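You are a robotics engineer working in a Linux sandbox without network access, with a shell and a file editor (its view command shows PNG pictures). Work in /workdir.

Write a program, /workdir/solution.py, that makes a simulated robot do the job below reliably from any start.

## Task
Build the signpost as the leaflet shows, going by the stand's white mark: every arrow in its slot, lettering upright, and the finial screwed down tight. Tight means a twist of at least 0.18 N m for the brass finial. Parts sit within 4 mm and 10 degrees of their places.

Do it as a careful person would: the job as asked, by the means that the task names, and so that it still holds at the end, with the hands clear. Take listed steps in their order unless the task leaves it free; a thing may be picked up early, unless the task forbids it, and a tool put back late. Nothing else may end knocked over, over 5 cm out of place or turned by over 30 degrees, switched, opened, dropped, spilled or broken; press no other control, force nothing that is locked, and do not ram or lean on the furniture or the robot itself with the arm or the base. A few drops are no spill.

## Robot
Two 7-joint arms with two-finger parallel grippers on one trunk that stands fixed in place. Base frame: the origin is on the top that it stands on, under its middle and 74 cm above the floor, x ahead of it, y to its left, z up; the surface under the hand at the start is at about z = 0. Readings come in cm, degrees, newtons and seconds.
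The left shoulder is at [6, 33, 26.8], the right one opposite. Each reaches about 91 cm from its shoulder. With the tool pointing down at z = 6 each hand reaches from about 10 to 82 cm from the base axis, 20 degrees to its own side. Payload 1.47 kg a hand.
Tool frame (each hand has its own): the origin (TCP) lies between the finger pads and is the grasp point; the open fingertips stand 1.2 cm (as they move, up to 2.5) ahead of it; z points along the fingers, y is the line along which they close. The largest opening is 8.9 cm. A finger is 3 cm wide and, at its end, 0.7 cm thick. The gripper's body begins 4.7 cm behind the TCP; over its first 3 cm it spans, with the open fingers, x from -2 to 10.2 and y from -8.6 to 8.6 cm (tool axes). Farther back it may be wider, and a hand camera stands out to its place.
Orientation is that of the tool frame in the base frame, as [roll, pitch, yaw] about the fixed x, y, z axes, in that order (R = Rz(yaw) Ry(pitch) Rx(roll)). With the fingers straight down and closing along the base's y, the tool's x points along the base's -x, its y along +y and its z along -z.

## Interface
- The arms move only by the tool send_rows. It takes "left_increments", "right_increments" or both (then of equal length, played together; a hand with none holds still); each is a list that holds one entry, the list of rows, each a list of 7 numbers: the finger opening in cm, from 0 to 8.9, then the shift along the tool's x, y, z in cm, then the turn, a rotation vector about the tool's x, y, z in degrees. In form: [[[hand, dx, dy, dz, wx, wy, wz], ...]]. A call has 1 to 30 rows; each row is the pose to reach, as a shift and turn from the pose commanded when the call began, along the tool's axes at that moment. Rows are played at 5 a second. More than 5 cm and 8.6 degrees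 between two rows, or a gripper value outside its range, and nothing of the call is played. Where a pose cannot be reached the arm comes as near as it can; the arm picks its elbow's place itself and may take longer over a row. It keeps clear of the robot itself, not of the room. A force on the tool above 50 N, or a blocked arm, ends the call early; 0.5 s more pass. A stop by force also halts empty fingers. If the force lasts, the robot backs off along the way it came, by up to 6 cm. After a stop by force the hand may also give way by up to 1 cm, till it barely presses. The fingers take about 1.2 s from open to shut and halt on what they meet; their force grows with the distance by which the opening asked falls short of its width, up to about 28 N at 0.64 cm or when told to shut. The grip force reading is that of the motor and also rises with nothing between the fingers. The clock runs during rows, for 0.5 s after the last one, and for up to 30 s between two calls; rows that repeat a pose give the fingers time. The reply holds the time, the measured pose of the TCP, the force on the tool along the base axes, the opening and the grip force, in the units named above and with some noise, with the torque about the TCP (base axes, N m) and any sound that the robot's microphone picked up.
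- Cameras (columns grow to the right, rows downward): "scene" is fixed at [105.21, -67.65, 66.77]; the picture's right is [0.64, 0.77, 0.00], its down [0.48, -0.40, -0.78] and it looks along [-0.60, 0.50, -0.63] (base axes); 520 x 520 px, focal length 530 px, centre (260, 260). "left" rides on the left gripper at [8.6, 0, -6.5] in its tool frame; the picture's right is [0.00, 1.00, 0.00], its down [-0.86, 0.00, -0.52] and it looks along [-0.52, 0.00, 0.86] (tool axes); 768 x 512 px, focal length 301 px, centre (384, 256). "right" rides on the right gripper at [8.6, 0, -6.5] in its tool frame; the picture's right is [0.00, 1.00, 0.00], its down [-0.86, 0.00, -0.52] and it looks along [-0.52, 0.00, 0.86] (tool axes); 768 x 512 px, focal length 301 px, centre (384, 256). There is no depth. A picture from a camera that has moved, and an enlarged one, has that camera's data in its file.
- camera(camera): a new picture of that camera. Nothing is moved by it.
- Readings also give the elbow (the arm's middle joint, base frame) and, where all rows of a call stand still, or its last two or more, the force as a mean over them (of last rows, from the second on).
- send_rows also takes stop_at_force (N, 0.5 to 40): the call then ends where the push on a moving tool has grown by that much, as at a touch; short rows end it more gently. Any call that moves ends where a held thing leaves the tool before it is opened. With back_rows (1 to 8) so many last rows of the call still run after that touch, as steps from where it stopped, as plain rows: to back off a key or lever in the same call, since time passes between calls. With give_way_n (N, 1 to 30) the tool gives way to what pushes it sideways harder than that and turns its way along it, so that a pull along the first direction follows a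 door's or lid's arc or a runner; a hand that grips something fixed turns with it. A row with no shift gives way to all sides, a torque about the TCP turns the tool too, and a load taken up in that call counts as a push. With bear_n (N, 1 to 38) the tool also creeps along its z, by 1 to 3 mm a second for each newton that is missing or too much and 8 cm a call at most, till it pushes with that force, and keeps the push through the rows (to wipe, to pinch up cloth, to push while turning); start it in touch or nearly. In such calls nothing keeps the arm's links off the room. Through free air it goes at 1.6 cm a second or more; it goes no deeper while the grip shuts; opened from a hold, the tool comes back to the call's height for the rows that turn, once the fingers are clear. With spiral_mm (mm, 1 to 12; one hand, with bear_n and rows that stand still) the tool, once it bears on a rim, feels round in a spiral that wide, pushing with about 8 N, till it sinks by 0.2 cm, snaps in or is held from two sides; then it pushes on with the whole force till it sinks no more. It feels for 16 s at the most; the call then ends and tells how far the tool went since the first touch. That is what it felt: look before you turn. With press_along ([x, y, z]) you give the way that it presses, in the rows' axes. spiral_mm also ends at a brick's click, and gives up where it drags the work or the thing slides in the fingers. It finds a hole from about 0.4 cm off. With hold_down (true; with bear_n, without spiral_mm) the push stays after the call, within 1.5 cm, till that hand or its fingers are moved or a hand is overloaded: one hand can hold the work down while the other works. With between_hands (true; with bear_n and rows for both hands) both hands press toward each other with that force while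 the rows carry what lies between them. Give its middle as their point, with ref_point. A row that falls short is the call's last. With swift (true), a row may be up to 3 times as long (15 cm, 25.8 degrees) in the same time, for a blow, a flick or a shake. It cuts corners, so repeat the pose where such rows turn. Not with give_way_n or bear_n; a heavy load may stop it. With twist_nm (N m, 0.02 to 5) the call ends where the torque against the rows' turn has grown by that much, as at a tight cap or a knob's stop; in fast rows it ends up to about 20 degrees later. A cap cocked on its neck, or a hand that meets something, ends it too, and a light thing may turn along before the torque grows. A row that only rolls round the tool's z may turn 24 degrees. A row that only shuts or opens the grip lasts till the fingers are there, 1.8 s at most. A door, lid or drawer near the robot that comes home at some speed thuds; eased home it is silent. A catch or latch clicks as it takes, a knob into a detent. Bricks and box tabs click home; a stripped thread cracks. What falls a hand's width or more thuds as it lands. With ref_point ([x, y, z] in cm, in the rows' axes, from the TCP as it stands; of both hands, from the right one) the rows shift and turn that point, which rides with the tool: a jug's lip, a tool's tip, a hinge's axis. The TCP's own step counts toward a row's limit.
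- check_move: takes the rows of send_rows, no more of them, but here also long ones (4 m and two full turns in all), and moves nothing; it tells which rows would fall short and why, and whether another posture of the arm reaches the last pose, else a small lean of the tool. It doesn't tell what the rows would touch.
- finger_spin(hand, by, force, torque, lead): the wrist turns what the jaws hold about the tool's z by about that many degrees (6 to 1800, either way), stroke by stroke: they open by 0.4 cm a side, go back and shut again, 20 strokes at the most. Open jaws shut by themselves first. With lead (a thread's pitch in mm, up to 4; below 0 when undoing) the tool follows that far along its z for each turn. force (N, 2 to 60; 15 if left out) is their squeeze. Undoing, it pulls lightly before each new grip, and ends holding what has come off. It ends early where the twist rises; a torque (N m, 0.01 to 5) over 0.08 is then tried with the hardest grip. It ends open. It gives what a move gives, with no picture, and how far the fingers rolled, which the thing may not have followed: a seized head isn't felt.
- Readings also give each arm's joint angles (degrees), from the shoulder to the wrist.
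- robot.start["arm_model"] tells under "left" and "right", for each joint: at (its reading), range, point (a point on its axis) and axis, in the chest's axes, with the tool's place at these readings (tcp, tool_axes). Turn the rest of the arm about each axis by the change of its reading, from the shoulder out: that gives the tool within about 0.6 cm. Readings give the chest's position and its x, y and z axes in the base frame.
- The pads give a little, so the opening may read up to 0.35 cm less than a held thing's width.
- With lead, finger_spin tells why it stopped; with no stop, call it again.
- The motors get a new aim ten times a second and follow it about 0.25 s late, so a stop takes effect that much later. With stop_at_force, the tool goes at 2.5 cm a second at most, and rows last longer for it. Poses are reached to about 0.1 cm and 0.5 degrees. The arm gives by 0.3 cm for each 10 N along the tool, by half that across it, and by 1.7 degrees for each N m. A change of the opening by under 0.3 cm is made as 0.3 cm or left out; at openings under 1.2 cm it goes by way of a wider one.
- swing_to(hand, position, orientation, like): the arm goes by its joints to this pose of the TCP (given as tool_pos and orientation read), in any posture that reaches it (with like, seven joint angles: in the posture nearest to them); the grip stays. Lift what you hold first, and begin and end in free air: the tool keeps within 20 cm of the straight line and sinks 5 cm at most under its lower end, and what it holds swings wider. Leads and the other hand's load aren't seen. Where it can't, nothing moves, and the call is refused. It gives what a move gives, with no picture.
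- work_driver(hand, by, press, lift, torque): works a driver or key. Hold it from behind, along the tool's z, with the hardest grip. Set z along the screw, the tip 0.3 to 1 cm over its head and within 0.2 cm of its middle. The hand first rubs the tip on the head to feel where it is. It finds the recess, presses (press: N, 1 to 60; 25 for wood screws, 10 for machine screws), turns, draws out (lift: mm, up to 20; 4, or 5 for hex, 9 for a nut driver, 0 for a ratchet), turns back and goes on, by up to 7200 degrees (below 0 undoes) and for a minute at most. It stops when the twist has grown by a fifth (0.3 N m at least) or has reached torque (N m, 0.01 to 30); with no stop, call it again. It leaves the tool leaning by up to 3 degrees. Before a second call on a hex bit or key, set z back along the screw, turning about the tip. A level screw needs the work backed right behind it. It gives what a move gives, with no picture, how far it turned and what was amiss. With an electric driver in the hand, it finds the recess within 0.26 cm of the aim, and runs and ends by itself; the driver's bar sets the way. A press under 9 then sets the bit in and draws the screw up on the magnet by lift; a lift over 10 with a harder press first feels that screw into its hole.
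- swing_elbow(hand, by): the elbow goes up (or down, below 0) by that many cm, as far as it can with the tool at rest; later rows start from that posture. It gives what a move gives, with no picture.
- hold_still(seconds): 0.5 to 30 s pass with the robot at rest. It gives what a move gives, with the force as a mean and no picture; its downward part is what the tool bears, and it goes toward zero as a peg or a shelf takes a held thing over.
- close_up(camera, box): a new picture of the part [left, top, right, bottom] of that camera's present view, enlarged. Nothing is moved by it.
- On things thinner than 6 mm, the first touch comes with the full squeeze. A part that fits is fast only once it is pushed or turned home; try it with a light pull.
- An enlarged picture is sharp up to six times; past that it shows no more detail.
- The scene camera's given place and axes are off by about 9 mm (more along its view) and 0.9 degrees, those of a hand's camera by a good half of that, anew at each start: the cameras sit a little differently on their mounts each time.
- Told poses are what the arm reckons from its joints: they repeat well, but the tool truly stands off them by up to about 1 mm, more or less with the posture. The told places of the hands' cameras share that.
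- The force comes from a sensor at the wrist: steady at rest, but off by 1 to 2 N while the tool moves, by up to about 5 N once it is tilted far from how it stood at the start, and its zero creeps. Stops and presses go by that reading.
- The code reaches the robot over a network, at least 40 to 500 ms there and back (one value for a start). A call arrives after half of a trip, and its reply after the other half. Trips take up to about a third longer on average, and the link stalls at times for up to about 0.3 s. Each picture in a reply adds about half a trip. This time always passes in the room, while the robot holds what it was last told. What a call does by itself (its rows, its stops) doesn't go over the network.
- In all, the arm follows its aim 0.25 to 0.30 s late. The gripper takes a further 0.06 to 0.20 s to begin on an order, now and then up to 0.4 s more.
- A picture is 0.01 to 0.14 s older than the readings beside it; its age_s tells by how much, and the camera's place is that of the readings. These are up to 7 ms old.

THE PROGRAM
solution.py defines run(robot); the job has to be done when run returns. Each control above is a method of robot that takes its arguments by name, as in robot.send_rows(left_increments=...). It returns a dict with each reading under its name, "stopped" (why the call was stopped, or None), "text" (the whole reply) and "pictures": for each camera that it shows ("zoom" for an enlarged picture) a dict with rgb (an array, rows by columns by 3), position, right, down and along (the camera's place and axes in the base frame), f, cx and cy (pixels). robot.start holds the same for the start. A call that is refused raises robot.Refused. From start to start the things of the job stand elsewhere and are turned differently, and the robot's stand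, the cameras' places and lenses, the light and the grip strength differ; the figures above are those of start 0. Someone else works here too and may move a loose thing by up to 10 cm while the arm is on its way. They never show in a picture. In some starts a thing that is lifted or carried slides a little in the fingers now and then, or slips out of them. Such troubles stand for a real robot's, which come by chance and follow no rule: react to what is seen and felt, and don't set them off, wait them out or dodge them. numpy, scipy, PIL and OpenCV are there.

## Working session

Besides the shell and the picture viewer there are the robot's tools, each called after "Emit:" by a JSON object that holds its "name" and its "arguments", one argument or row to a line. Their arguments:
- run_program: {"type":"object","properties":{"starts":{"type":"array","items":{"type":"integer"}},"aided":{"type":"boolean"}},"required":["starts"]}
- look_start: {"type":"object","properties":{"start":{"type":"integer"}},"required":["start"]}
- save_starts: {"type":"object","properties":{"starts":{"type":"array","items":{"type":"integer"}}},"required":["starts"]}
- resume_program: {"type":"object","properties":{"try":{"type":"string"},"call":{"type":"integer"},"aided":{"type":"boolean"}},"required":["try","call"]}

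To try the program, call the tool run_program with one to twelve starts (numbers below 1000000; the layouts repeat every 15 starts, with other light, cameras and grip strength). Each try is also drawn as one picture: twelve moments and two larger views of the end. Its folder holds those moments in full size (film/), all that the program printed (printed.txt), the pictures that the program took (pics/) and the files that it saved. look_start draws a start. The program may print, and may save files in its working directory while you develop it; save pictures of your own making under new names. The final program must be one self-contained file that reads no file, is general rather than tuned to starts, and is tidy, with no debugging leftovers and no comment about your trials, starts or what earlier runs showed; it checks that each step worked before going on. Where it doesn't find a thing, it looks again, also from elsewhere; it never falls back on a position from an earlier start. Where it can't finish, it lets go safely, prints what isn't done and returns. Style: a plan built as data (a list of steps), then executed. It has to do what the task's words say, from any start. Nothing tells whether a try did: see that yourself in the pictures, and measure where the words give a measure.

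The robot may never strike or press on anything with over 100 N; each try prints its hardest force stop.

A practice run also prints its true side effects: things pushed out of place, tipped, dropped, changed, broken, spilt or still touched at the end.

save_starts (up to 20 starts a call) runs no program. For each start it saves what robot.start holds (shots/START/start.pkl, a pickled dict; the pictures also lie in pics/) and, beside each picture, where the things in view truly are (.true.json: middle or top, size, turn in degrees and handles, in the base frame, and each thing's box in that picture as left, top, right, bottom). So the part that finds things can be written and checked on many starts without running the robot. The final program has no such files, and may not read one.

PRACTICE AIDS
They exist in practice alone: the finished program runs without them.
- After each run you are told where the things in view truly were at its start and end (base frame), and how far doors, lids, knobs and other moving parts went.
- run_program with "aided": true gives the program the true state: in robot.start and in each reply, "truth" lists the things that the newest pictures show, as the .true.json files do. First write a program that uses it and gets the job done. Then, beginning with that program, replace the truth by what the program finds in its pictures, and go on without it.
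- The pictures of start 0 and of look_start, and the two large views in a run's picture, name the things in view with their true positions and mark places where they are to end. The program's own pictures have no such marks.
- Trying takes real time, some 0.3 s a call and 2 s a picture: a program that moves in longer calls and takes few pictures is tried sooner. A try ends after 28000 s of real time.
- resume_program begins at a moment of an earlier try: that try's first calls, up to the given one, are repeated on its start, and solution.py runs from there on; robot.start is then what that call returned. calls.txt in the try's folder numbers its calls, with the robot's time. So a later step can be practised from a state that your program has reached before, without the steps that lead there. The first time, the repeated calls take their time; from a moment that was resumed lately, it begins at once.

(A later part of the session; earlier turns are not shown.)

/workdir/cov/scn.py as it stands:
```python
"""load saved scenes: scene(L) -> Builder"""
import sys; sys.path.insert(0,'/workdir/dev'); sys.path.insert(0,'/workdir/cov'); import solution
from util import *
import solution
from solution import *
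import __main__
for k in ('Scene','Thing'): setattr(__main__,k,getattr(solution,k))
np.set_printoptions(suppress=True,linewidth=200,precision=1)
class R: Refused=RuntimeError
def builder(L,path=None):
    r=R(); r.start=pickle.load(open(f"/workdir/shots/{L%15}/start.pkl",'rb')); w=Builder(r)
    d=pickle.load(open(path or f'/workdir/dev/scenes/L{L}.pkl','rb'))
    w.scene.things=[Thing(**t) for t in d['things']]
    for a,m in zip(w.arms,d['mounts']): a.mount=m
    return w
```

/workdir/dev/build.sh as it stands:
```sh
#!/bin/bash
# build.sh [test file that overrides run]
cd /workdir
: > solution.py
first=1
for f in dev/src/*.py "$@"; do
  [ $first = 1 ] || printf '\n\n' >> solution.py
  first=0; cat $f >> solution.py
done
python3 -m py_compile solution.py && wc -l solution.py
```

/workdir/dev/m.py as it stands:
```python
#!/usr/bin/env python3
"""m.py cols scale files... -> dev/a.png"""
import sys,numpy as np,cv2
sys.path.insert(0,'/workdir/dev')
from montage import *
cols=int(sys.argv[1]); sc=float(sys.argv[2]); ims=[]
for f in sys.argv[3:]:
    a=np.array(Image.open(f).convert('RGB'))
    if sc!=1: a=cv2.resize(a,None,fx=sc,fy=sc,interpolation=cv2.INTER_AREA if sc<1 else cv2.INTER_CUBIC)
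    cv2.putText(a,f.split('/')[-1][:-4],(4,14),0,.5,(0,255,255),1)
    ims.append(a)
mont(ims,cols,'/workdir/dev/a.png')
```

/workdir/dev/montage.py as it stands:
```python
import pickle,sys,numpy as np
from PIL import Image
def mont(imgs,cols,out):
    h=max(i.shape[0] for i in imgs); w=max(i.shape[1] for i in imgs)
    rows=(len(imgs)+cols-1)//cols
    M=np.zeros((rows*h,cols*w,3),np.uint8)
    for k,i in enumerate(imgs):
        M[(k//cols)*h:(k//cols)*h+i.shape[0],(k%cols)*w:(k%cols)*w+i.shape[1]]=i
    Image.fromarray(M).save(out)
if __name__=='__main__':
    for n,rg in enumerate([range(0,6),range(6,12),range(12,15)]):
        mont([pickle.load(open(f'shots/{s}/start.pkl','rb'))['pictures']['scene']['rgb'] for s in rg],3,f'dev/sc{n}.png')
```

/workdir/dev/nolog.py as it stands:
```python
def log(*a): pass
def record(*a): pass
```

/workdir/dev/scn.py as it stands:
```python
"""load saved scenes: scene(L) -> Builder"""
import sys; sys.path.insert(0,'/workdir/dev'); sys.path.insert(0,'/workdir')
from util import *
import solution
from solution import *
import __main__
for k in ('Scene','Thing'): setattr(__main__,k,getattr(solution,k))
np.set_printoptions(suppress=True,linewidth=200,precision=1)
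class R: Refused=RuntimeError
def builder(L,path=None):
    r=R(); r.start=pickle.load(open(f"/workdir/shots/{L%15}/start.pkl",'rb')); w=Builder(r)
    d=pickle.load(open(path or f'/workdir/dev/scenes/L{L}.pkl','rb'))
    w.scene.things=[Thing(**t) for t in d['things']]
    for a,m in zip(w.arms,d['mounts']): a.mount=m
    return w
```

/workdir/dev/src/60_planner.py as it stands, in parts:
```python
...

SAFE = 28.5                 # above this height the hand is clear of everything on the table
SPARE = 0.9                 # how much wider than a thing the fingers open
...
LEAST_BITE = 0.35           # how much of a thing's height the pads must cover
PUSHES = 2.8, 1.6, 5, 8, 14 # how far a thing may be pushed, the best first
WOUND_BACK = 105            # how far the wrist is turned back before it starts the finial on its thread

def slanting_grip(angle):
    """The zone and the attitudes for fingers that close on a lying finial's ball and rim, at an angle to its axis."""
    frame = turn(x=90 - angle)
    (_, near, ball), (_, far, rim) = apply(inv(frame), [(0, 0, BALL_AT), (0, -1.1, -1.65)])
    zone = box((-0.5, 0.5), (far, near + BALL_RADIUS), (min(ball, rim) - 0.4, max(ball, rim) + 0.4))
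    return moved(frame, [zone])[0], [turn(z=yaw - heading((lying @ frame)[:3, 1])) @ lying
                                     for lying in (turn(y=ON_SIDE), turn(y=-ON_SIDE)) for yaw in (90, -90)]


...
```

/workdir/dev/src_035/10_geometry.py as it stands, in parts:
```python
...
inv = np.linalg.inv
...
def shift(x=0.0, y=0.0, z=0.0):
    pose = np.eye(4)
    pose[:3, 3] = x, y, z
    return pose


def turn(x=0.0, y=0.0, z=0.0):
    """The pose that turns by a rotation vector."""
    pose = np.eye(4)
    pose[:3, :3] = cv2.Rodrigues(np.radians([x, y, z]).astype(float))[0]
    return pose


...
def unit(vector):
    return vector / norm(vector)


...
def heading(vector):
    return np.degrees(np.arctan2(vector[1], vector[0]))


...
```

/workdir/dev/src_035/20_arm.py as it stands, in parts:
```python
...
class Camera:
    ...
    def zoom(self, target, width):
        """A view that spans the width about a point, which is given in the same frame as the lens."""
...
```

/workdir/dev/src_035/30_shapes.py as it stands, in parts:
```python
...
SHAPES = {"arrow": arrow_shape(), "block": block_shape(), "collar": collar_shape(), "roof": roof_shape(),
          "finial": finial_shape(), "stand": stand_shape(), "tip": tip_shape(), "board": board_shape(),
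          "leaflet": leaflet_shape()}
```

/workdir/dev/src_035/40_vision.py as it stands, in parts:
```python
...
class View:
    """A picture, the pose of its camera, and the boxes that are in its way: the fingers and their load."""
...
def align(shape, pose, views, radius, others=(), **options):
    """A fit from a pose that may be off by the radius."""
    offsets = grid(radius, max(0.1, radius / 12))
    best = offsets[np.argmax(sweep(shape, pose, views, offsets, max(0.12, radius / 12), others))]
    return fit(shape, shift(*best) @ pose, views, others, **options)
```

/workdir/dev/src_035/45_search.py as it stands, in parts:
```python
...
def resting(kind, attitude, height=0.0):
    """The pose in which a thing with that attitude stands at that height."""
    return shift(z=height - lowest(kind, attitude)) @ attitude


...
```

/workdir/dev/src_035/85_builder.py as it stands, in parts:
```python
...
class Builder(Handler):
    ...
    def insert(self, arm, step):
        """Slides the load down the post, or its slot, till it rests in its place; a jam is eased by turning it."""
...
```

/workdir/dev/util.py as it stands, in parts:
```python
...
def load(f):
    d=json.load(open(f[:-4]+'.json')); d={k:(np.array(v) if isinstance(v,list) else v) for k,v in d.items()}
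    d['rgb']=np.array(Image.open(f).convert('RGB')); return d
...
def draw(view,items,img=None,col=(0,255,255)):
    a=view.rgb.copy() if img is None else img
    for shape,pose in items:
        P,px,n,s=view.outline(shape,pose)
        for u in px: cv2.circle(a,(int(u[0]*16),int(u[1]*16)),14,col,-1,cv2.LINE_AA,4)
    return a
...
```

```bash
cd /workdir; for d in runs/03[0-5]_start*; do g=$(grep -h "^grip [1-9]" $d/log.txt 2>/dev/null | awk '{s+=$4;n++} END{if(n) printf "%.1f", s/n}'); t=$(grep -h "bears" $d/printed.txt | awk '{print $7}' | tr '\n' ' '); echo "$g $t ${d#runs/}"; done | sort -n | awk '{printf "%s; ", $0}'; echo; grep -E "TWISTS|SPUN|PULLED|TURNED" runs/035_start116/log.txt | cut -c1-250; grep finger_spin runs/035_start116/log.txt | cut -c1-420
```

```text
 0.01 0.38  033_start110;  0.28  032_start105;  0.29  032_start103;  0.30  032_start102;  0.30  033_start111;  0.31  033_start106;  0.31  033_start107;  0.32  032_start101;  0.32  032_start104;  0.32  033_start109;  0.33  032_start100; 19.9  034_start116; 19.9 0.21  035_start116; 20.7 0.21  031_start59; 22.7  030_start44; 22.8 0.23  034_start112; 22.9 0.21  031_start52; 23.0 0.22  031_start54; 25.8 0.31  031_start46; 27.6  030_start39; 27.6  035_start160; 27.6 0.28  035_start128; 27.6 0.32  034_start118; 27.7 0.29  031_start51; 27.7 0.30  034_start114; 27.7 0.32  031_start53; 27.7 0.32  035_start154; 27.7 0.33  030_start43; 27.8 0.27  034_start122; 27.8 0.28  030_start42; 27.8 0.29  034_start140; 27.8 0.31  030_start40; 27.8 0.32  030_start41; 27.8 0.33  035_start144; 27.8 0.38  035_start142;   033_start108; 
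PULLED True [ 0. -0.  0.  0. -0.  0.]
PULLED True [ 0.  0. -0. -0.  0.  0.]
TURNED 6.099999999999994 [ 44.66 -10.93  24.71] [ 2.1 -1.8  0.2]
PULLED True [ 0.    0.   -0.06  0.2  -0.3   0.1 ]
SPUN None 24.428403257314034 [ 0.5 -0.2  0.3]
SPUN None 24.128862238863878 [ 0.4 -0.2  0.1]
SPUN the twist at the wrist rose to the torque asked for 23.79887433708361 [ 0.3 -0.2  0.6]
TWISTS [0.23 0.21 0.2  0.17 0.18 0.21 0.22 0.2  0.2  0.19 0.22 0.21 0.23 0.21]
831 finger_spin right {'by': 1000, 'force': 20, 'torque': 0.3, 'lead': 1.0} -> [44.61, -10.91, 26.02] [180.0, 0.8, -120.6] F [0.5, -0.2, 0.3] T [0.04, 0.08, -0.01] o 3.9 0.0 
832 finger_spin right {'by': 1000, 'force': 20, 'torque': 0.3, 'lead': 1.0} -> [44.59, -10.95, 25.72] [-179.5, 1.0, -121.1] F [0.4, -0.2, 0.1] T [0.04, 0.09, -0.01] o 3.9 0.1 
833 finger_spin right {'by': 1000, 'force': 20, 'torque': 0.3, 'lead': 1.0} -> [44.61, -10.92, 25.39] [179.1, -0.9, 53.8] F [0.3, -0.2, 0.6] T [0.04, 0.06, -0.01] o 4.03 0.1 the twist at the wrist rose to the torque asked for
```

```bash
cd /workdir; sed -i 's/^PUSHES = 2.8, 1.6, 5, 8, 14 # how far a thing may be pushed, the best first/PUSHES = (2.8, 1.6, 5, 8, 14)       # how far a thing may be pushed, the best first/' dev/src/60_planner.py; python3 - <<'E'
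p='/workdir/dev/src/60_planner.py'; s=open(p).read()
import re
a=s.index('SAFE = 28.5'); b=s.index('\n\n\ndef slanting_grip')
out=[]
for l in s[a:b].split('\n'):
    if '#' in l: c,m=l.split('#',1); l=c.rstrip().ljust(32)+'#'+m
    out.append(l)
open(p,'w').write(s[:a]+'\n'.join(out)+s[b:])
E
: > dev/resume.txt; cat dev/final.py; python3 dev/final.py; cp solution.py dev/final_v2.py; head -14 solution.py; grep -n "log(\|record(\|open(\|\.cost\b" solution.py
```

```text
"""writes the final solution.py: the sources without log/record"""
import ast,glob
src='\n\n'.join(open(f).read() for f in sorted(glob.glob('/workdir/dev/src/*.py')))
lines=src.split('\n'); drop=set()
def dbg(n):
    if isinstance(n,ast.Expr) and isinstance(n.value,ast.Call) and getattr(n.value.func,'id','') in('log','record'): return True
    if isinstance(n,ast.Assign) and ast.unparse(n).startswith('self.cost ='): return True
    return isinstance(n,ast.If) and not n.orelse and all(map(dbg,n.body))
for n in ast.walk(ast.parse(src)):
    if dbg(n): drop|=set(range(n.lineno-1,n.end_lineno))
out='\n'.join(l for k,l in enumerate(lines) if k not in drop)
tree=ast.parse(out); open('/workdir/solution.py','w').write(out)
print(len(out.split('\n')),'lines')
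for k,l in enumerate(out.split('\n')):
    if len(l)>120: print('long',k+1,len(l),l.strip()[:60])
# unused names
import collections
uses=collections.Counter()
for n in ast.walk(tree):
    if isinstance(n,ast.Name) and isinstance(n.ctx,ast.Load): uses[n.id]+=1
    if isinstance(n,ast.Attribute) and isinstance(n.ctx,ast.Load): uses[n.attr]+=1
for n in ast.walk(tree):
    if isinstance(n,(ast.FunctionDef,ast.ClassDef)) and not uses[n.name] and not n.name.startswith('__') and n.name!='run': print('unused def',n.name)
    if isinstance(n,ast.Attribute) and isinstance(n.ctx,ast.Store) and not uses[n.attr]: print('unused attr',n.attr,n.lineno)
    if isinstance(n,ast.FunctionDef):
        loads={m.id for m in ast.walk(n) if isinstance(m,ast.Name) and isinstance(m.ctx,ast.Load)}
        for m in ast.walk(n):
            if isinstance(m,ast.Name) and isinstance(m.ctx,ast.Store) and m.id not in loads and m.id!='_': print('unused local',n.name,m.id,m.lineno)
        for a in n.args.args:
            if a.arg not in loads and a.arg!='self': print('unused arg',n.name,a.arg)
for n in tree.body:
    if isinstance(n,ast.Assign):
        for m in ast.walk(n.targets[0]):
            if isinstance(m,ast.Name) and not uses[m.id]: print('unused global',m.id)
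    if isinstance(n,(ast.Import,ast.ImportFrom)):
        for a in n.names:
            if not uses[a.asname or a.name]: print('unused import',a.name)
2410 lines
"""Builds the garden signpost as its leaflet shows."""
import itertools
import time
from dataclasses import dataclass, replace
from functools import lru_cache

import cv2
import numpy as np
from scipy.linalg import block_diag
from scipy.optimize import linear_sum_assignment
from scipy.spatial.transform import Rotation


# ---------------------------------------------------------------- geometry
1096:    return np.log(np.median(np.concatenate([[[128] * 3], *colours]), axis=0) + 8)
```

Emit:
{"name": "run_program", "arguments": {
  "starts": [201,202,203,204,205,206]
}}

```text
start 201: the program ran to its end; ended at 1978 s after 833 calls; force stops 0; side effects: none; picture: runs/037_start201/film.png
truly, at the start (base frame, cm): signpost stand middle [37.5, -0.9, 11.6], turned 53.0 degrees; post collar middle [57.6, -17.2, 3.7], turned -29.0 degrees; slotted block middle [48.8, -20.5, 3.4], turned 139.0 degrees; slotted block middle [29.7, 13.2, 3.4], turned 71.0 degrees; slotted block middle [42.4, -26.9, 3.4], turned 132.0 degrees; slotted block middle [20.7, 8.1, 3.4], turned 142.0 degrees; arrow sign middle [16.0, 20.0, 3.0], turned 136.0 degrees; arrow sign middle [61.5, -25.6, 3.0], turned -45.0 degrees; arrow sign middle [8.8, 12.4, 3.0], turned 136.0 degrees; arrow sign middle [53.7, -32.6, 3.0], turned 135.0 degrees; arrow sign middle [19.6, 23.7, 3.0], turned 136.0 degrees; arrow sign middle [67.4, -22.2, 3.0], turned 168.0 degrees; arrow sign middle [51.6, -40.6, 3.0], turned 6.0 degrees; arrow sign middle [12.4, 16.2, 3.0], turned 136.0 degrees; arrow sign middle [59.2, -28.9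, 3.0], turned -57.0 degrees; post roof middle [10.7, -7.1, 0.7], turned 92.0 degrees
truly, at the end (base frame, cm): signpost stand middle [37.6, -0.7, 11.6], turned 54.0 degrees; post collar middle [37.5, -0.7, 5.4], turned -34.0 degrees; slotted block middle [37.5, -0.7, 15.9], turned -36.0 degrees; slotted block middle [37.5, -0.7, 9.1], turned 144.0 degrees; slotted block middle [37.5, -0.6, 19.3], turned -126.0 degrees; slotted block middle [37.5, -0.7, 12.5], turned 144.0 degrees; arrow sign middle [41.3, 4.5, 9.2], turned 54.0 degrees; arrow sign middle [33.8, -5.8, 9.2], turned -126.0 degrees; arrow sign middle [42.7, -4.4, 9.2], turned -36.0 degrees; arrow sign middle [32.4, 3.0, 12.6], turned 144.0 degrees; arrow sign middle [33.8, -5.8, 12.6], turned -126.0 degrees; arrow sign middle [41.3, 4.4, 16.0], turned 54.0 degrees; arrow sign middle [42.6, -4.4, 16.0], turned -36.0 degrees; arrow sign middle [33.8, -5.8, 19.4], turned -126.0 degrees; arrow sign middle [41.3, 4.5, 19.4], turned 54.0 degrees; post roof middle [37.5, -0.6, 21.7], turned 87.0 degrees
block at 12.5 cm: the right arm was stopped: stopped in row 10 (right hand): the held thing left the tool; the commanded pose is now the measured one
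purple arrow at 16.1 cm: the purple arrow won't go into its place
the finial bears a twist of 0.37 N m

start 202: the program ran to its end; ended at 1825 s after 671 calls; force stops 0; side effects: none; picture: runs/037_start202/film.png
truly, at the start (base frame, cm): signpost stand middle [42.9, -13.8, 11.6], turned -87.0 degrees; post collar middle [62.4, -21.0, 3.7], turned 134.0 degrees; slotted block middle [55.9, -27.2, 3.4], turned 138.0 degrees; slotted block middle [38.7, 7.9, 3.4], turned 49.0 degrees; slotted block middle [49.4, -33.4, 3.4], turned 131.0 degrees; slotted block middle [27.5, -1.2, 3.4], turned 48.0 degrees; arrow sign middle [20.4, 15.1, 3.0], turned -58.0 degrees; arrow sign middle [68.0, -32.2, 3.0], turned 134.0 degrees; arrow sign middle [11.8, 6.4, 3.0], turned 46.0 degrees; arrow sign middle [60.5, -39.4, 3.0], turned 134.0 degrees; arrow sign middle [29.2, 16.3, 3.0], turned 157.0 degrees; arrow sign middle [71.8, -28.6, 3.0], turned 134.0 degrees; arrow sign middle [54.2, -48.8, 0.6], turned -50.0 degrees; arrow sign middle [20.1, 8.3, 3.0], turned 135.0 degrees; arrow sign middle [64.2, -35.8, 3.0], turned 134.0 degrees; post roof middle [16.3, -14.9, 0.7], turned -10.0 degrees
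truly, at the end (base frame, cm): signpost stand middle [42.9, -13.8, 11.6], turned -87.0 degrees; post collar middle [42.9, -13.8, 5.4], turned 1.0 degrees; slotted block middle [42.9, -13.7, 9.1], turned -177.0 degrees; slotted block middle [42.9, -13.7, 19.3], turned 3.0 degrees; slotted block middle [42.9, -13.8, 15.9], turned -88.0 degrees; slotted block middle [42.9, -13.8, 12.5], turned 92.0 degrees; arrow sign middle [43.2, -20.1, 9.2], turned -87.0 degrees; arrow sign middle [42.5, -7.4, 9.2], turned 93.0 degrees; arrow sign middle [36.6, -14.1, 9.2], turned -177.0 degrees; arrow sign middle [49.2, -13.5, 12.6], turned 2.0 degrees; arrow sign middle [42.6, -7.4, 12.6], turned 92.0 degrees; arrow sign middle [43.1, -20.1, 16.0], turned -88.0 degrees; arrow sign middle [36.5, -14.1, 16.0], turned -178.0 degrees; arrow sign middle [42.6, -7.4, 19.4], turned 93.0 degrees; arrow sign middle [43.3, -20.1, 19.4], turned -87.0 degrees; post roof middle [42.8, -13.8, 21.7], turned 23.0 degrees
the finial bears a twist of 0.24 N m

start 203: the program ran to its end; ended at 1553 s after 689 calls; force stops 0; side effects: none; picture: runs/037_start203/film.png
truly, at the start (base frame, cm): signpost stand middle [43.2, -12.5, 11.6], turned 177.0 degrees; post collar middle [62.2, -21.2, 3.7], turned 135.0 degrees; slotted block middle [55.9, -27.6, 3.4], turned 139.0 degrees; slotted block middle [36.0, 9.6, 3.4], turned -83.0 degrees; slotted block middle [49.5, -33.9, 3.4], turned 132.0 degrees; slotted block middle [26.0, 0.6, 3.4], turned -15.0 degrees; arrow sign middle [23.8, 12.0, 3.0], turned 135.0 degrees; arrow sign middle [68.1, -32.3, 3.0], turned 135.0 degrees; arrow sign middle [16.4, 4.6, 3.0], turned 135.0 degrees; arrow sign middle [60.7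, -39.6, 3.0], turned 135.0 degrees; arrow sign middle [27.5, 15.7, 3.0], turned 135.0 degrees; arrow sign middle [71.8, -28.6, 3.0], turned 135.0 degrees; arrow sign middle [58.3, -44.8, 3.0], turned 111.0 degrees; arrow sign middle [20.1, 8.3, 3.0], turned 135.0 degrees; arrow sign middle [64.4, -35.9, 3.0], turned 135.0 degrees; post roof middle [19.1, -11.1, 2.0], turned -151.0 degrees
truly, at the end (base frame, cm): signpost stand middle [43.2, -12.5, 11.6], turned 176.0 degrees; post collar middle [43.2, -12.5, 5.4], turned 87.0 degrees; slotted block middle [43.2, -12.5, 19.3], turned -93.0 degrees; slotted block middle [43.2, -12.5, 15.9], turned 176.0 degrees; slotted block middle [43.2, -12.5, 12.5], turned -93.0 degrees; slotted block middle [43.2, -12.5, 9.1], turned 87.0 degrees; arrow sign middle [36.9, -12.2, 9.2], turned 177.0 degrees; arrow sign middle [49.6, -12.8, 9.2], turned -3.0 degrees; arrow sign middle [43.5, -6.2, 9.2], turned 87.0 degrees; arrow sign middle [42.9, -18.8, 12.6], turned -93.0 degrees; arrow sign middle [49.6, -12.9, 12.6], turned -3.0 degrees; arrow sign middle [36.9, -12.1, 16.0], turned 176.0 degrees; arrow sign middle [43.7, -6.2, 16.0], turned 86.0 degrees; arrow sign middle [49.5, -12.9, 19.4], turned -3.0 degrees; arrow sign middle [36.9, -12.2, 19.4], turned 177.0 degrees; post roof middle [43.2, -12.5, 21.7], turned -111.0 degrees
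block at 9.1 cm: the fingers missed the block
the finial bears a twist of 0.30 N m

start 204: the program ran to its end; ended at 1677 s after 701 calls; force stops 0; side effects: none; picture: runs/037_start204/film.png
truly, at the start (base frame, cm): signpost stand middle [44.2, -10.0, 11.6], turned -139.0 degrees; post collar middle [63.5, -25.1, 3.7], turned -96.0 degrees; slotted block middle [55.9, -27.6, 3.4], turned 139.0 degrees; slotted block middle [37.0, 7.4, 3.4], turned 37.0 degrees; slotted block middle [51.2, -34.3, 3.4], turned 130.0 degrees; slotted block middle [29.3, 2.9, 3.4], turned 117.0 degrees; arrow sign middle [19.9, 15.8, 3.0], turned 120.0 degrees; arrow sign middle [68.1, -32.3, 3.0], turned 135.0 degrees; arrow sign middle [16.4, 4.6, 3.0], turned 135.0 degrees; arrow sign middle [60.7, -39.6, 3.0], turned 135.0 degrees; arrow sign middle [24.8, 19.2, 3.0], turned -55.0 degrees; arrow sign middle [75.4, -35.7, 2.5], turned -35.0 degrees; arrow sign middle [57.1, -43.3, 3.0], turned 135.0 degrees; arrow sign middle [64.4, -35.9, 3.0], turned 135.0 degrees; post roof middle [22.5, -8.2, 2.4], turned -12.0 degrees; brass finial middle [11.5, 4.0, 3.0], turned -111.0 degrees
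truly, at the end (base frame, cm): signpost stand middle [44.2, -10.1, 11.6], turned -139.0 degrees; post collar middle [44.2, -10.1, 5.4], turned -49.0 degrees; slotted block middle [44.2, -10.0, 12.5], turned 130.0 degrees; slotted block middle [44.2, -10.1, 9.1], turned 41.0 degrees; slotted block middle [44.2, -10.0, 15.9], turned -50.0 degrees; slotted block middle [44.2, -10.0, 19.3], turned 130.0 degrees; arrow sign middle [39.4, -14.2, 9.2], turned -139.0 degrees; arrow sign middle [49.0, -5.9, 9.2], turned 41.0 degrees; arrow sign middle [40.1, -5.3, 9.2], turned 131.0 degrees; arrow sign middle [48.2, -14.9, 12.6], turned -50.0 degrees; arrow sign middle [49.0, -5.9, 12.6], turned 40.0 degrees; arrow sign middle [39.3, -14.1, 16.0], turned -140.0 degrees; arrow sign middle [40.1, -5.2, 16.0], turned 130.0 degrees; arrow sign middle [49.0, -5.9, 19.4], turned 40.0 degrees; arrow sign middle [39.3, -14.1, 19.4], turned -140.0 degrees; post roof middle [44.1, -10.0, 21.7], turned -107.0 degrees
block at 12.5 cm: the fingers missed the block
the finial bears a twist of 0.33 N m

start 205: the program ran to its end; ended at 1682 s after 717 calls; force stops 0; side effects: none; picture: runs/037_start205/film.png
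truly, at the start (base frame, cm): signpost stand middle [43.2, -11.3, 11.6], turned 91.0 degrees; post collar middle [62.2, -21.2, 3.7], turned 135.0 degrees; slotted block middle [55.9, -27.6, 3.4], turned 139.0 degrees; slotted block middle [38.6, 7.2, 3.4], turned 126.0 degrees; slotted block middle [49.5, -33.9, 3.4], turned 132.0 degrees; slotted block middle [30.3, -0.1, 3.4], turned 135.0 degrees; arrow sign middle [24.3, 11.4, 3.0], turned 135.0 degrees; arrow sign middle [68.1, -32.3, 3.0], turned 135.0 degrees; arrow sign middle [13.5, 8.4, 3.0], turned -38.0 degrees; arrow sign middle [60.7, -39.6, 3.0], turned 135.0 degrees; arrow sign middle [28.8, 11.9, 3.0], turned 127.0 degrees; arrow sign middle [78.2, -28.7, 2.6], turned -89.0 degrees; arrow sign middle [57.1, -43.3, 3.0], turned 135.0 degrees; arrow sign middle [20.1, 8.1, 3.0], turned -31.0 degrees; arrow sign middle [64.4, -35.9, 3.0], turned 135.0 degrees; post roof middle [18.0, -11.9, 1.6], turned -79.0 degrees
truly, at the end (base frame, cm): signpost stand middle [43.2, -11.3, 11.6], turned 91.0 degrees; post collar middle [43.2, -11.3, 5.4], turned 0.0 degrees; slotted block middle [43.2, -11.3, 15.9], turned -89.0 degrees; slotted block middle [43.3, -11.3, 12.5], turned 91.0 degrees; slotted block middle [43.3, -11.4, 19.3], turned -179.0 degrees; slotted block middle [43.2, -11.3, 9.1], turned 90.0 degrees; arrow sign middle [43.2, -5.0, 9.2], turned 90.0 degrees; arrow sign middle [43.2, -17.6, 9.2], turned -90.0 degrees; arrow sign middle [49.6, -11.3, 9.2], turned 0.0 degrees; arrow sign middle [36.9, -11.4, 12.6], turned -179.0 degrees; arrow sign middle [43.4, -17.6, 12.6], turned -89.0 degrees; arrow sign middle [43.1, -5.0, 16.0], turned 91.0 degrees; arrow sign middle [49.5, -11.2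, 16.0], turned 1.0 degrees; arrow sign middle [43.3, -17.7, 19.4], turned -89.0 degrees; arrow sign middle [43.2, -5.0, 19.4], turned 91.0 degrees; post roof middle [43.2, -11.4, 21.7], turned -35.0 degrees
red arrow at 9.3 cm: the purple arrow is not where it was
the finial bears a twist of 0.34 N m

start 206: the program ran to its end; ended at 1541 s after 682 calls; force stops 0; side effects: none; picture: runs/037_start206/film.png
truly, at the start (base frame, cm): signpost stand middle [44.6, -11.0, 11.6], turned 130.0 degrees; post collar middle [67.1, -26.7, 3.7], turned 56.0 degrees; slotted block middle [55.1, -27.3, 3.4], turned 139.0 degrees; slotted block middle [34.6, 6.4, 3.4], turned 130.0 degrees; slotted block middle [48.7, -33.7, 3.4], turned 132.0 degrees; slotted block middle [28.3, 0.0, 3.4], turned 141.0 degrees; arrow sign middle [24.8, 6.1, 3.0], turned -149.0 degrees; arrow sign middle [67.2, -32.1, 3.0], turned 135.0 degrees; arrow sign middle [16.4, 4.6, 3.0], turned 135.0 degrees; arrow sign middle [59.9, -39.4, 3.0], turned 135.0 degrees; arrow sign middle [24.8, 20.3, 3.0], turned 130.0 degrees; arrow sign middle [78.9, -30.3, 0.6], turned -90.0 degrees; arrow sign middle [55.0, -41.4, 3.0], turned 134.0 degrees; arrow sign middle [63.6, -35.8, 3.0], turned 135.0 degrees; post roof middle [21.9, -6.4, 2.4], turned 135.0 degrees; brass finial middle [9.5, 5.6, 3.0], turned 49.0 degrees
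truly, at the end (base frame, cm): signpost stand middle [44.6, -11.0, 11.6], turned 130.0 degrees; post collar middle [44.6, -11.0, 5.4], turned -139.0 degrees; slotted block middle [44.6, -11.0, 9.1], turned 41.0 degrees; slotted block middle [44.6, -11.0, 15.9], turned 131.0 degrees; slotted block middle [48.7, -33.7, 3.4], turned 132.0 degrees; slotted block middle [44.6, -11.0, 12.5], turned 130.0 degrees; arrow sign middle [40.4, -6.2, 9.2], turned 131.0 degrees; arrow sign middle [48.7, -15.9, 9.2], turned -49.0 degrees; arrow sign middle [49.4, -6.9, 9.2], turned 41.0 degrees; arrow sign middle [39.7, -15.1, 12.6], turned -140.0 degrees; arrow sign middle [48.7, -15.8, 12.6], turned -50.0 degrees; arrow sign middle [15.3, -8.3, 0.6], turned 139.0 degrees; arrow sign middle [49.4, -6.8, 16.0], turned 41.0 degrees; arrow sign middle [17.1, 10.2, 3.0], turned -37.0 degrees; arrow sign middle [63.6, -35.8, 3.0], turned 135.0 degrees; post roof middle [21.9, -6.4, 2.4], turned 135.0 degrees
red arrow at 9.3 cm: the finial is not where it was
purple arrow at 16.1 cm: the right arm was stopped: stopped in row 3 (right hand): the force on the tool changed by as much as was asked; the commanded pose now lies on the row's line, as far along as the tool got
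purple arrow at 16.1 cm: the right arm was stopped: stopped in row 3 (right hand): the force on the tool changed by as much as was asked; the commanded pose now lies on the row's line, as far along as the tool got
purple arrow at 16.1 cm: the right arm was stopped: stopped (right hand): the held thing left the tool; the commanded pose is now the measured one
purple arrow at 16.1 cm: the right arm was stopped: stopped in row 2 (right hand): the force on the tool changed by as much as was asked; the commanded pose now lies on the row's line, as far along as the tool got
purple arrow at 16.1 cm: there is no way to take hold of the purple arrow
purple arrow at 16.1 cm: there is no way to take hold of the purple arrow
purple arrow at 16.1 cm: there is no way to take hold of the purple arrow
purple arrow at 16.1 cm: there is no way to take hold of the purple arrow
not done: purple arrow at 16.1 cm
not done: block at 19.3 cm
not done: pink arrow at 19.5 cm
not done: black arrow at 19.5 cm
not done: roof at 21.7 cm
not done: finial at 24.0 cm
```

```bash
cd /workdir; awk '{print $1,$2,$4}' runs/037_start206/calls.txt | sed -n '440,580p' | awk '{printf "%s:%s:%s ", $1,int($2),substr($3,1,4)}'; echo; ls runs/037_start206/pics | wc -l; ls runs/037_start206/film
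```

```text
440:987:send 441:988:send 442:993:send 443:993:clos 444:997:send 445:1006:send 446:1009:swin 447:1009:clos 448:1012:send 449:1012:chec 450:1021:send 451:1022:clos 452:1025:send 453:1027:send 454:1029:send 455:1033:send 456:1034:clos 457:1040:swin 458:1040:chec 459:1041:clos 460:1051:send 461:1052:clos 462:1054:send 463:1058:send 464:1059:send 465:1064:send 466:1064:clos 467:1073:send 468:1075:send 469:1081:swin 470:1082:clos 471:1085:send 472:1085:chec 473:1093:send 474:1094:clos 475:1097:send 476:1099:send 477:1101:send 478:1105:send 479:1106:clos 480:1109:swin 481:1111:swin 482:1111:chec 483:1112:clos 484:1113:clos 485:1117:send 486:1120:send 487:1123:swin 488:1123:clos 489:1126:swin 490:1127:clos 491:1129:swin 492:1129:clos 493:1132:swin 494:1132:clos 495:1135:swin 496:1136:clos 497:1139:swin 498:1142:swin 499:1142:clos 500:1145:swin 501:1148:swin 502:1149:clos 503:1154:swin 504:1155:chec 505:1155:clos 506:1156:clos 507:1160:send 508:1164:send 509:1167:swin 510:1167:clos 511:1170:swin 512:1171:clos 513:1173:swin 514:1173:clos 515:1175:swin 516:1176:clos 517:1178:swin 518:1179:clos 519:1182:swin 520:1184:swin 521:1185:clos 522:1188:swin 523:1190:swin 524:1195:swin 525:1196:clos 526:1202:swin 527:1202:clos 528:1205:send 529:1209:swin 530:1210:clos 531:1212:swin 532:1212:clos 533:1215:swin 534:1216:clos 535:1218:swin 536:1218:clos 537:1221:swin 538:1222:clos 539:1224:swin 540:1226:swin 541:1227:clos 542:1230:swin 543:1233:swin 544:1233:clos 545:1240:swin 546:1241:clos 547:1244:swin 548:1247:swin 549:1247:clos 550:1250:send 551:1252:swin 552:1253:clos 553:1256:send 554:1256:chec 555:1265:send 556:1265:clos 557:1269:send 558:1271:send 559:1284:send 560:1287:send 561:1290:swin 562:1290:clos 563:1293:swin 564:1294:clos 565:1296:swin 566:1296:clos 567:1299:swin 568:1300:clos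 569:1303:swin 570:1303:clos 571:1307:swin 572:1309:swin 573:1310:clos 574:1313:swin 575:1316:swin 576:1316:clos 577:1321:swin 578:1321:clos 579:1325:swin 580:1327:swin 
494
00_0s.png
01_36s.png
02_102s.png
03_149s.png
04_242s.png
05_345s.png
06_539s.png
07_753s.png
08_932s.png
09_1098s.png
10_1353s.png
11_1541s.png
```

View /workdir/runs/037_start206/film.png

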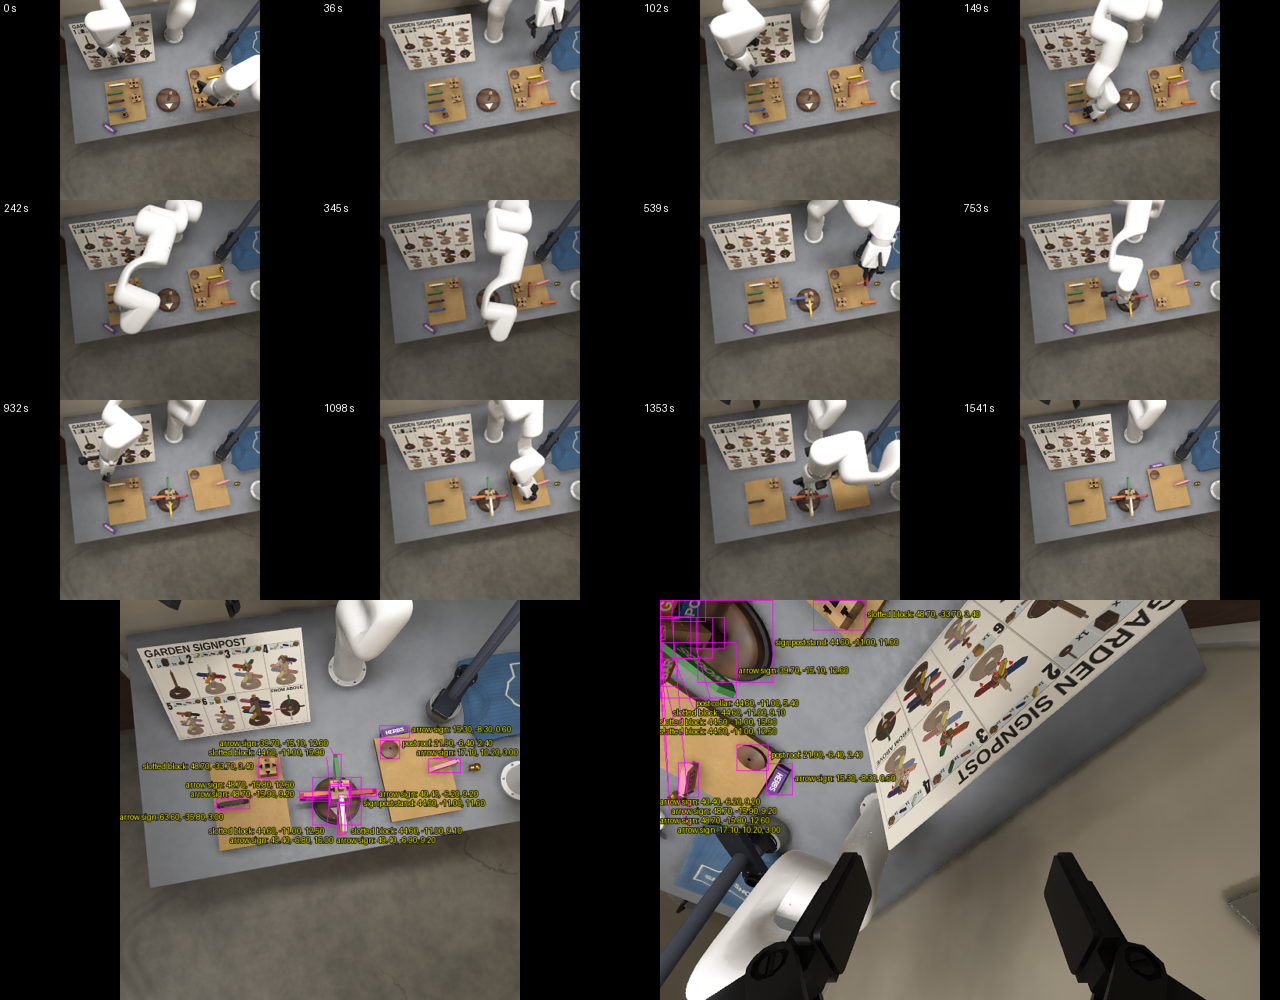

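```bash
cd /workdir; cat > dev/picmap.py <<'E'
"""pics(run) -> {call number: file}"""
import glob
def pics(run):
    F=sorted(glob.glob(f'/workdir/runs/{run}/pics/*zoom.png'),key=lambda f:int(f.split('/')[-1].split('_')[0]))
    N=[int(l.split()[0]) for l in open(f'/workdir/runs/{run}/calls.txt') if l.split()[-1]=='close_up']
    return dict(zip(N,F))
if __name__=='__main__':
    import sys; P=pics(sys.argv[1]); print(' '.join(P[int(n)] for n in sys.argv[2:]))
E
python3 dev/m.py 3 0.6 $(python3 dev/picmap.py 037_start206 466 474 479 483 484 505 506 556 547 2>&1 | tail -1); python3 - <<'E'
import sys,json; sys.path.insert(0,'dev')
import picmap
P=picmap.pics('037_start206')
for n in (474,479,483,484,505,506,552,556): 
    d=json.load(open(P[n][:-4]+'.json')); print(n,d['position'],d['along'],d['right'])
E
```

```text
474 [29.25, -2.01, 14.54] [0.0332, 0.9307, -0.3645] [-0.9994, 0.0346, -0.0027]
479 [29.25, -2.03, 32.88] [0.0333, 0.9303, -0.3654] [-0.9994, 0.0347, -0.0029]
483 [40.86, -6.48, 42.28] [0.2343, -0.2799, -0.931] [-0.7618, -0.6478, 0.0031]
484 [40.86, -6.48, 42.27] [0.2343, -0.28, -0.931] [-0.7618, -0.6478, 0.0032]
505 [40.91, -6.57, 42.28] [0.2357, -0.2748, -0.9321] [-0.7587, -0.6515, 0.0002]
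506 [40.9, -6.57, 42.28] [0.2357, -0.2747, -0.9321] [-0.7587, -0.6515, 0.0001]
552 [7.01, -1.01, 42.17] [-0.0123, 0.0073, -0.9999] [0.6518, 0.7584, -0.0025]
556 [7.0, -0.97, 22.18] [-0.0124, 0.007, -0.9999] [0.6517, 0.7586, -0.0028]Traceback (most recent call last):
  File "/workdir/dev/m.py", line 8, in <module>
    a=np.array(Image.open(f).convert('RGB'))
               ~~~~~~~~~~^^^
    fp = builtins.open(filename, "rb")
FileNotFoundError: [Errno 2] No such file or directory: 'KeyError:'
```

```bash
cd /workdir; python3 dev/m.py 3 0.6 $(python3 dev/picmap.py 037_start206 466 474 479 483 484 505 506 552 556)
```

```text
(no output)
```

View /workdir/dev/a.png

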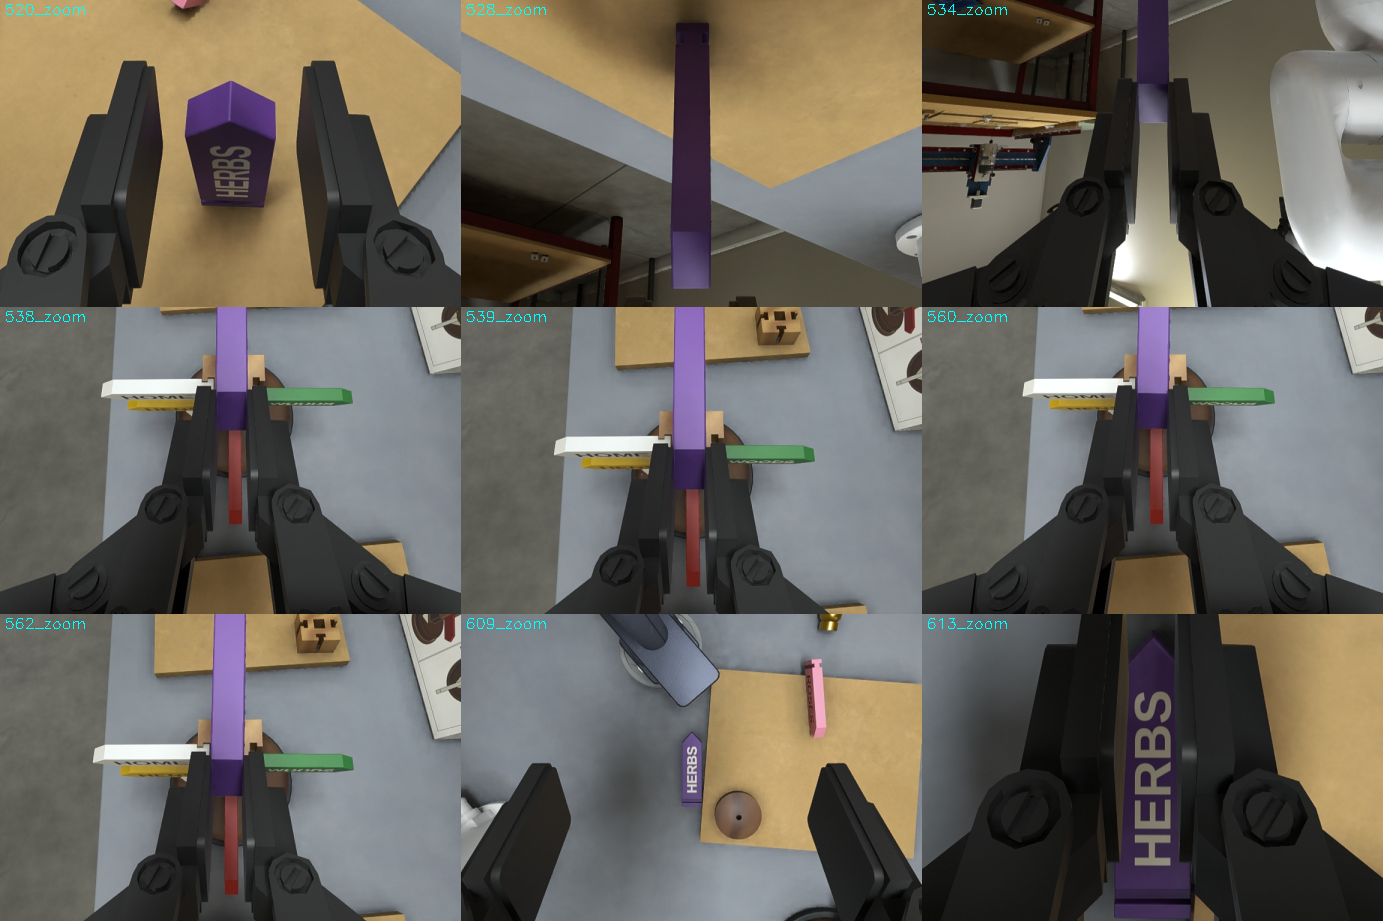

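```bash
cd /workdir; dev/build.sh dev/nolog.py; cd dev; cat > e206.py <<'E'
from scn import *
import picmap
np.set_printoptions(precision=2)
w=builder(206); P=picmap.pics('037_start206'); arm=w.right; arm.mount=None
V={n:View(load(P[n]),arm) for n in (466,470,474,479,483,484,505)}
tool={n:V[n].told@inv(arm.lens.told) for n in V}
for n in V: print(n,tool[n][:3,3],tool[n][:3,2],tool[n][:3,0])
best=None
for yaw in range(0,360,90):
  T=tool[474]; base=T[:3,3]*[1,1,0]
  for dx in np.arange(-3,3.1,1):
    pose=shift(*(base+dx*unit(T[:3,2]*[1,1,0])))@turn(z=heading(T[:3,1])+yaw)@resting('arrow',turn(y=-90),1.7)
    f=align(SHAPES['arrow'],pose,[V[470],V[474]],0.7,slack=(.3,.3,.3,3,3,3))
    if best is None or f.score>best.score: best=f
print(best.score,best.pose)
hold=inv(shift(z=-8.5)@tool[474])@best.pose; print('hold',hold)
ims=[draw(V[474],[(SHAPES['arrow'],best.pose)])]+[draw(V[n],[(SHAPES['arrow'],tool[n]@hold)]) for n in (479,483,505)]
print('load at 483',(tool[483]@hold))
Image.fromarray(np.vstack([np.hstack(ims[:2]),np.hstack(ims[2:])])).resize((1152,768)).save('a.png')
E
python3 e206.py
```

```text
2441 solution.pyTraceback (most recent call last):
  File "/workdir/dev/e206.py", line 4, in <module>
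    w=builder(206); P=picmap.pics('037_start206'); arm=w.right; arm.mount=None
  File "/workdir/dev/scn.py", line 12, in builder
    d=pickle.load(open(path or f'/workdir/dev/scenes/L{L}.pkl','rb'))
                  ~~~~^^^^^^^^^^^^^^^^^^^^^^^^^^^^^^^^^^^^^^^^^^^^^^
FileNotFoundError: [Errno 2] No such file or directory: '/workdir/dev/scenes/L206.pkl'
```

View /workdir/dev/a.png

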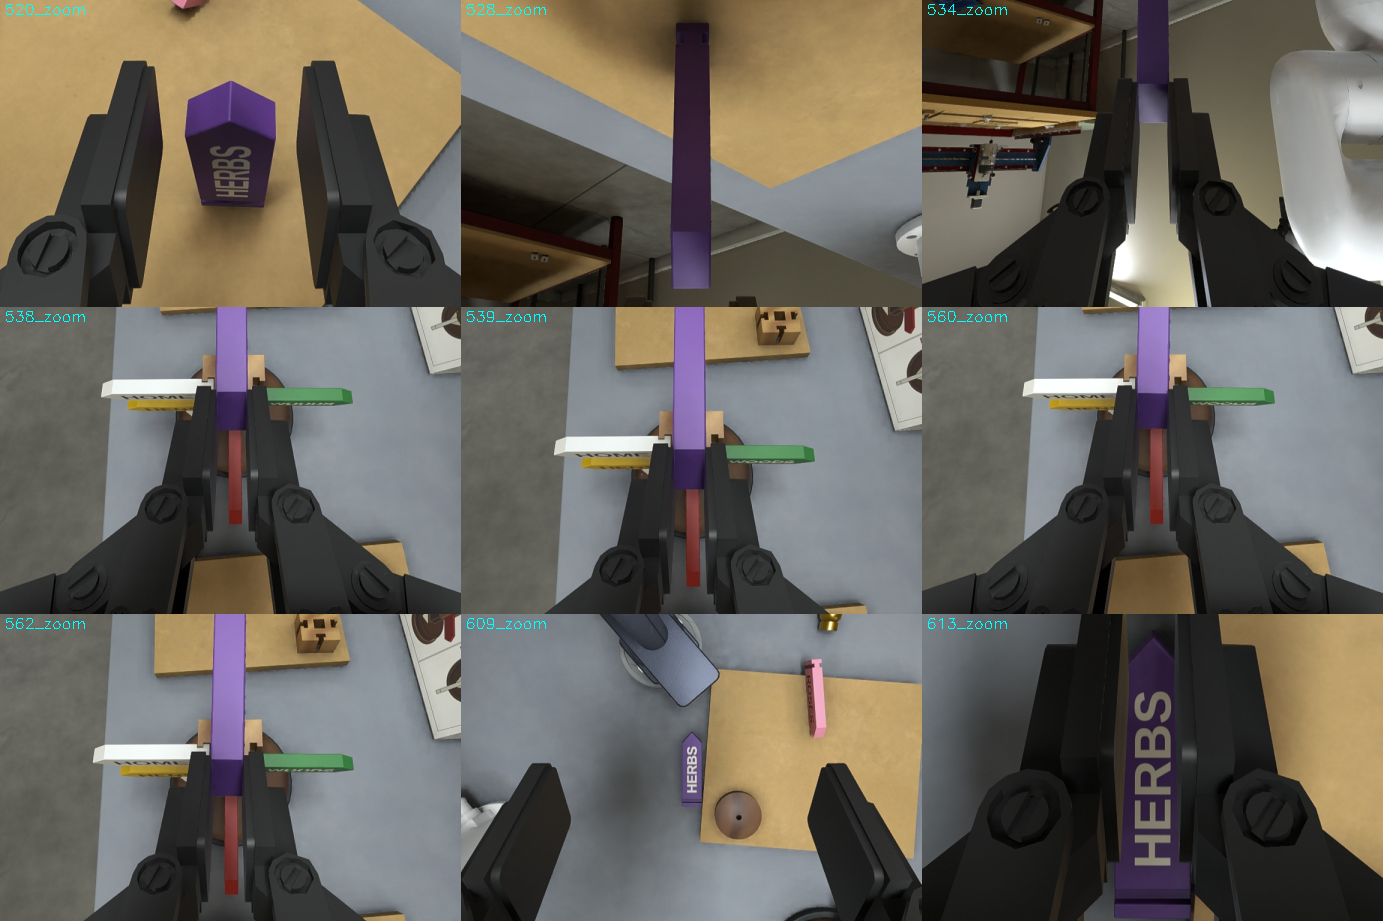

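```bash
cd /workdir/dev; sed -i 's/w=builder(206)/w=builder(11)/' e206.py; python3 e206.py
```

```text
466 [32.31 10.37 12.92] [-0.92 -0.   -0.38] [-0.38  0.    0.92]
470 [29.6   8.79 32.99] [ 0.02  0.61 -0.79] [-0.03 -0.79 -0.61]
474 [29.59  8.8  14.63] [ 0.02  0.61 -0.79] [-0.03 -0.79 -0.61]
479 [29.59  8.78 32.96] [ 0.02  0.61 -0.79] [-0.03 -0.79 -0.61]
483 [40.75 -6.46 31.46] [ 0.51 -0.61 -0.61] [ 0.4  -0.46  0.79]
484 [40.75 -6.46 31.45] [ 0.51 -0.61 -0.61] [ 0.4  -0.46  0.79]
505 [40.8  -6.51 31.46] [ 0.51 -0.6  -0.61] [ 0.4  -0.46  0.79]
0.8987922080937775 [[ 0.   -1.   -0.03 29.81]
 [-0.01  0.03 -1.   10.8 ]
 [ 1.    0.   -0.01  6.58]
 [ 0.    0.    0.    1.  ]]
hold [[-0.6   0.    0.8  -1.87]
 [-0.    1.   -0.01 -0.15]
 [-0.8  -0.01 -0.6   0.86]
 [ 0.    0.    0.    1.  ]]
load at 483 [[-0.64 -0.76  0.02 40.57]
 [ 0.76 -0.64 -0.   -6.03]
 [ 0.01  0.01  1.   29.46]
 [ 0.    0.    0.    1.  ]]
```

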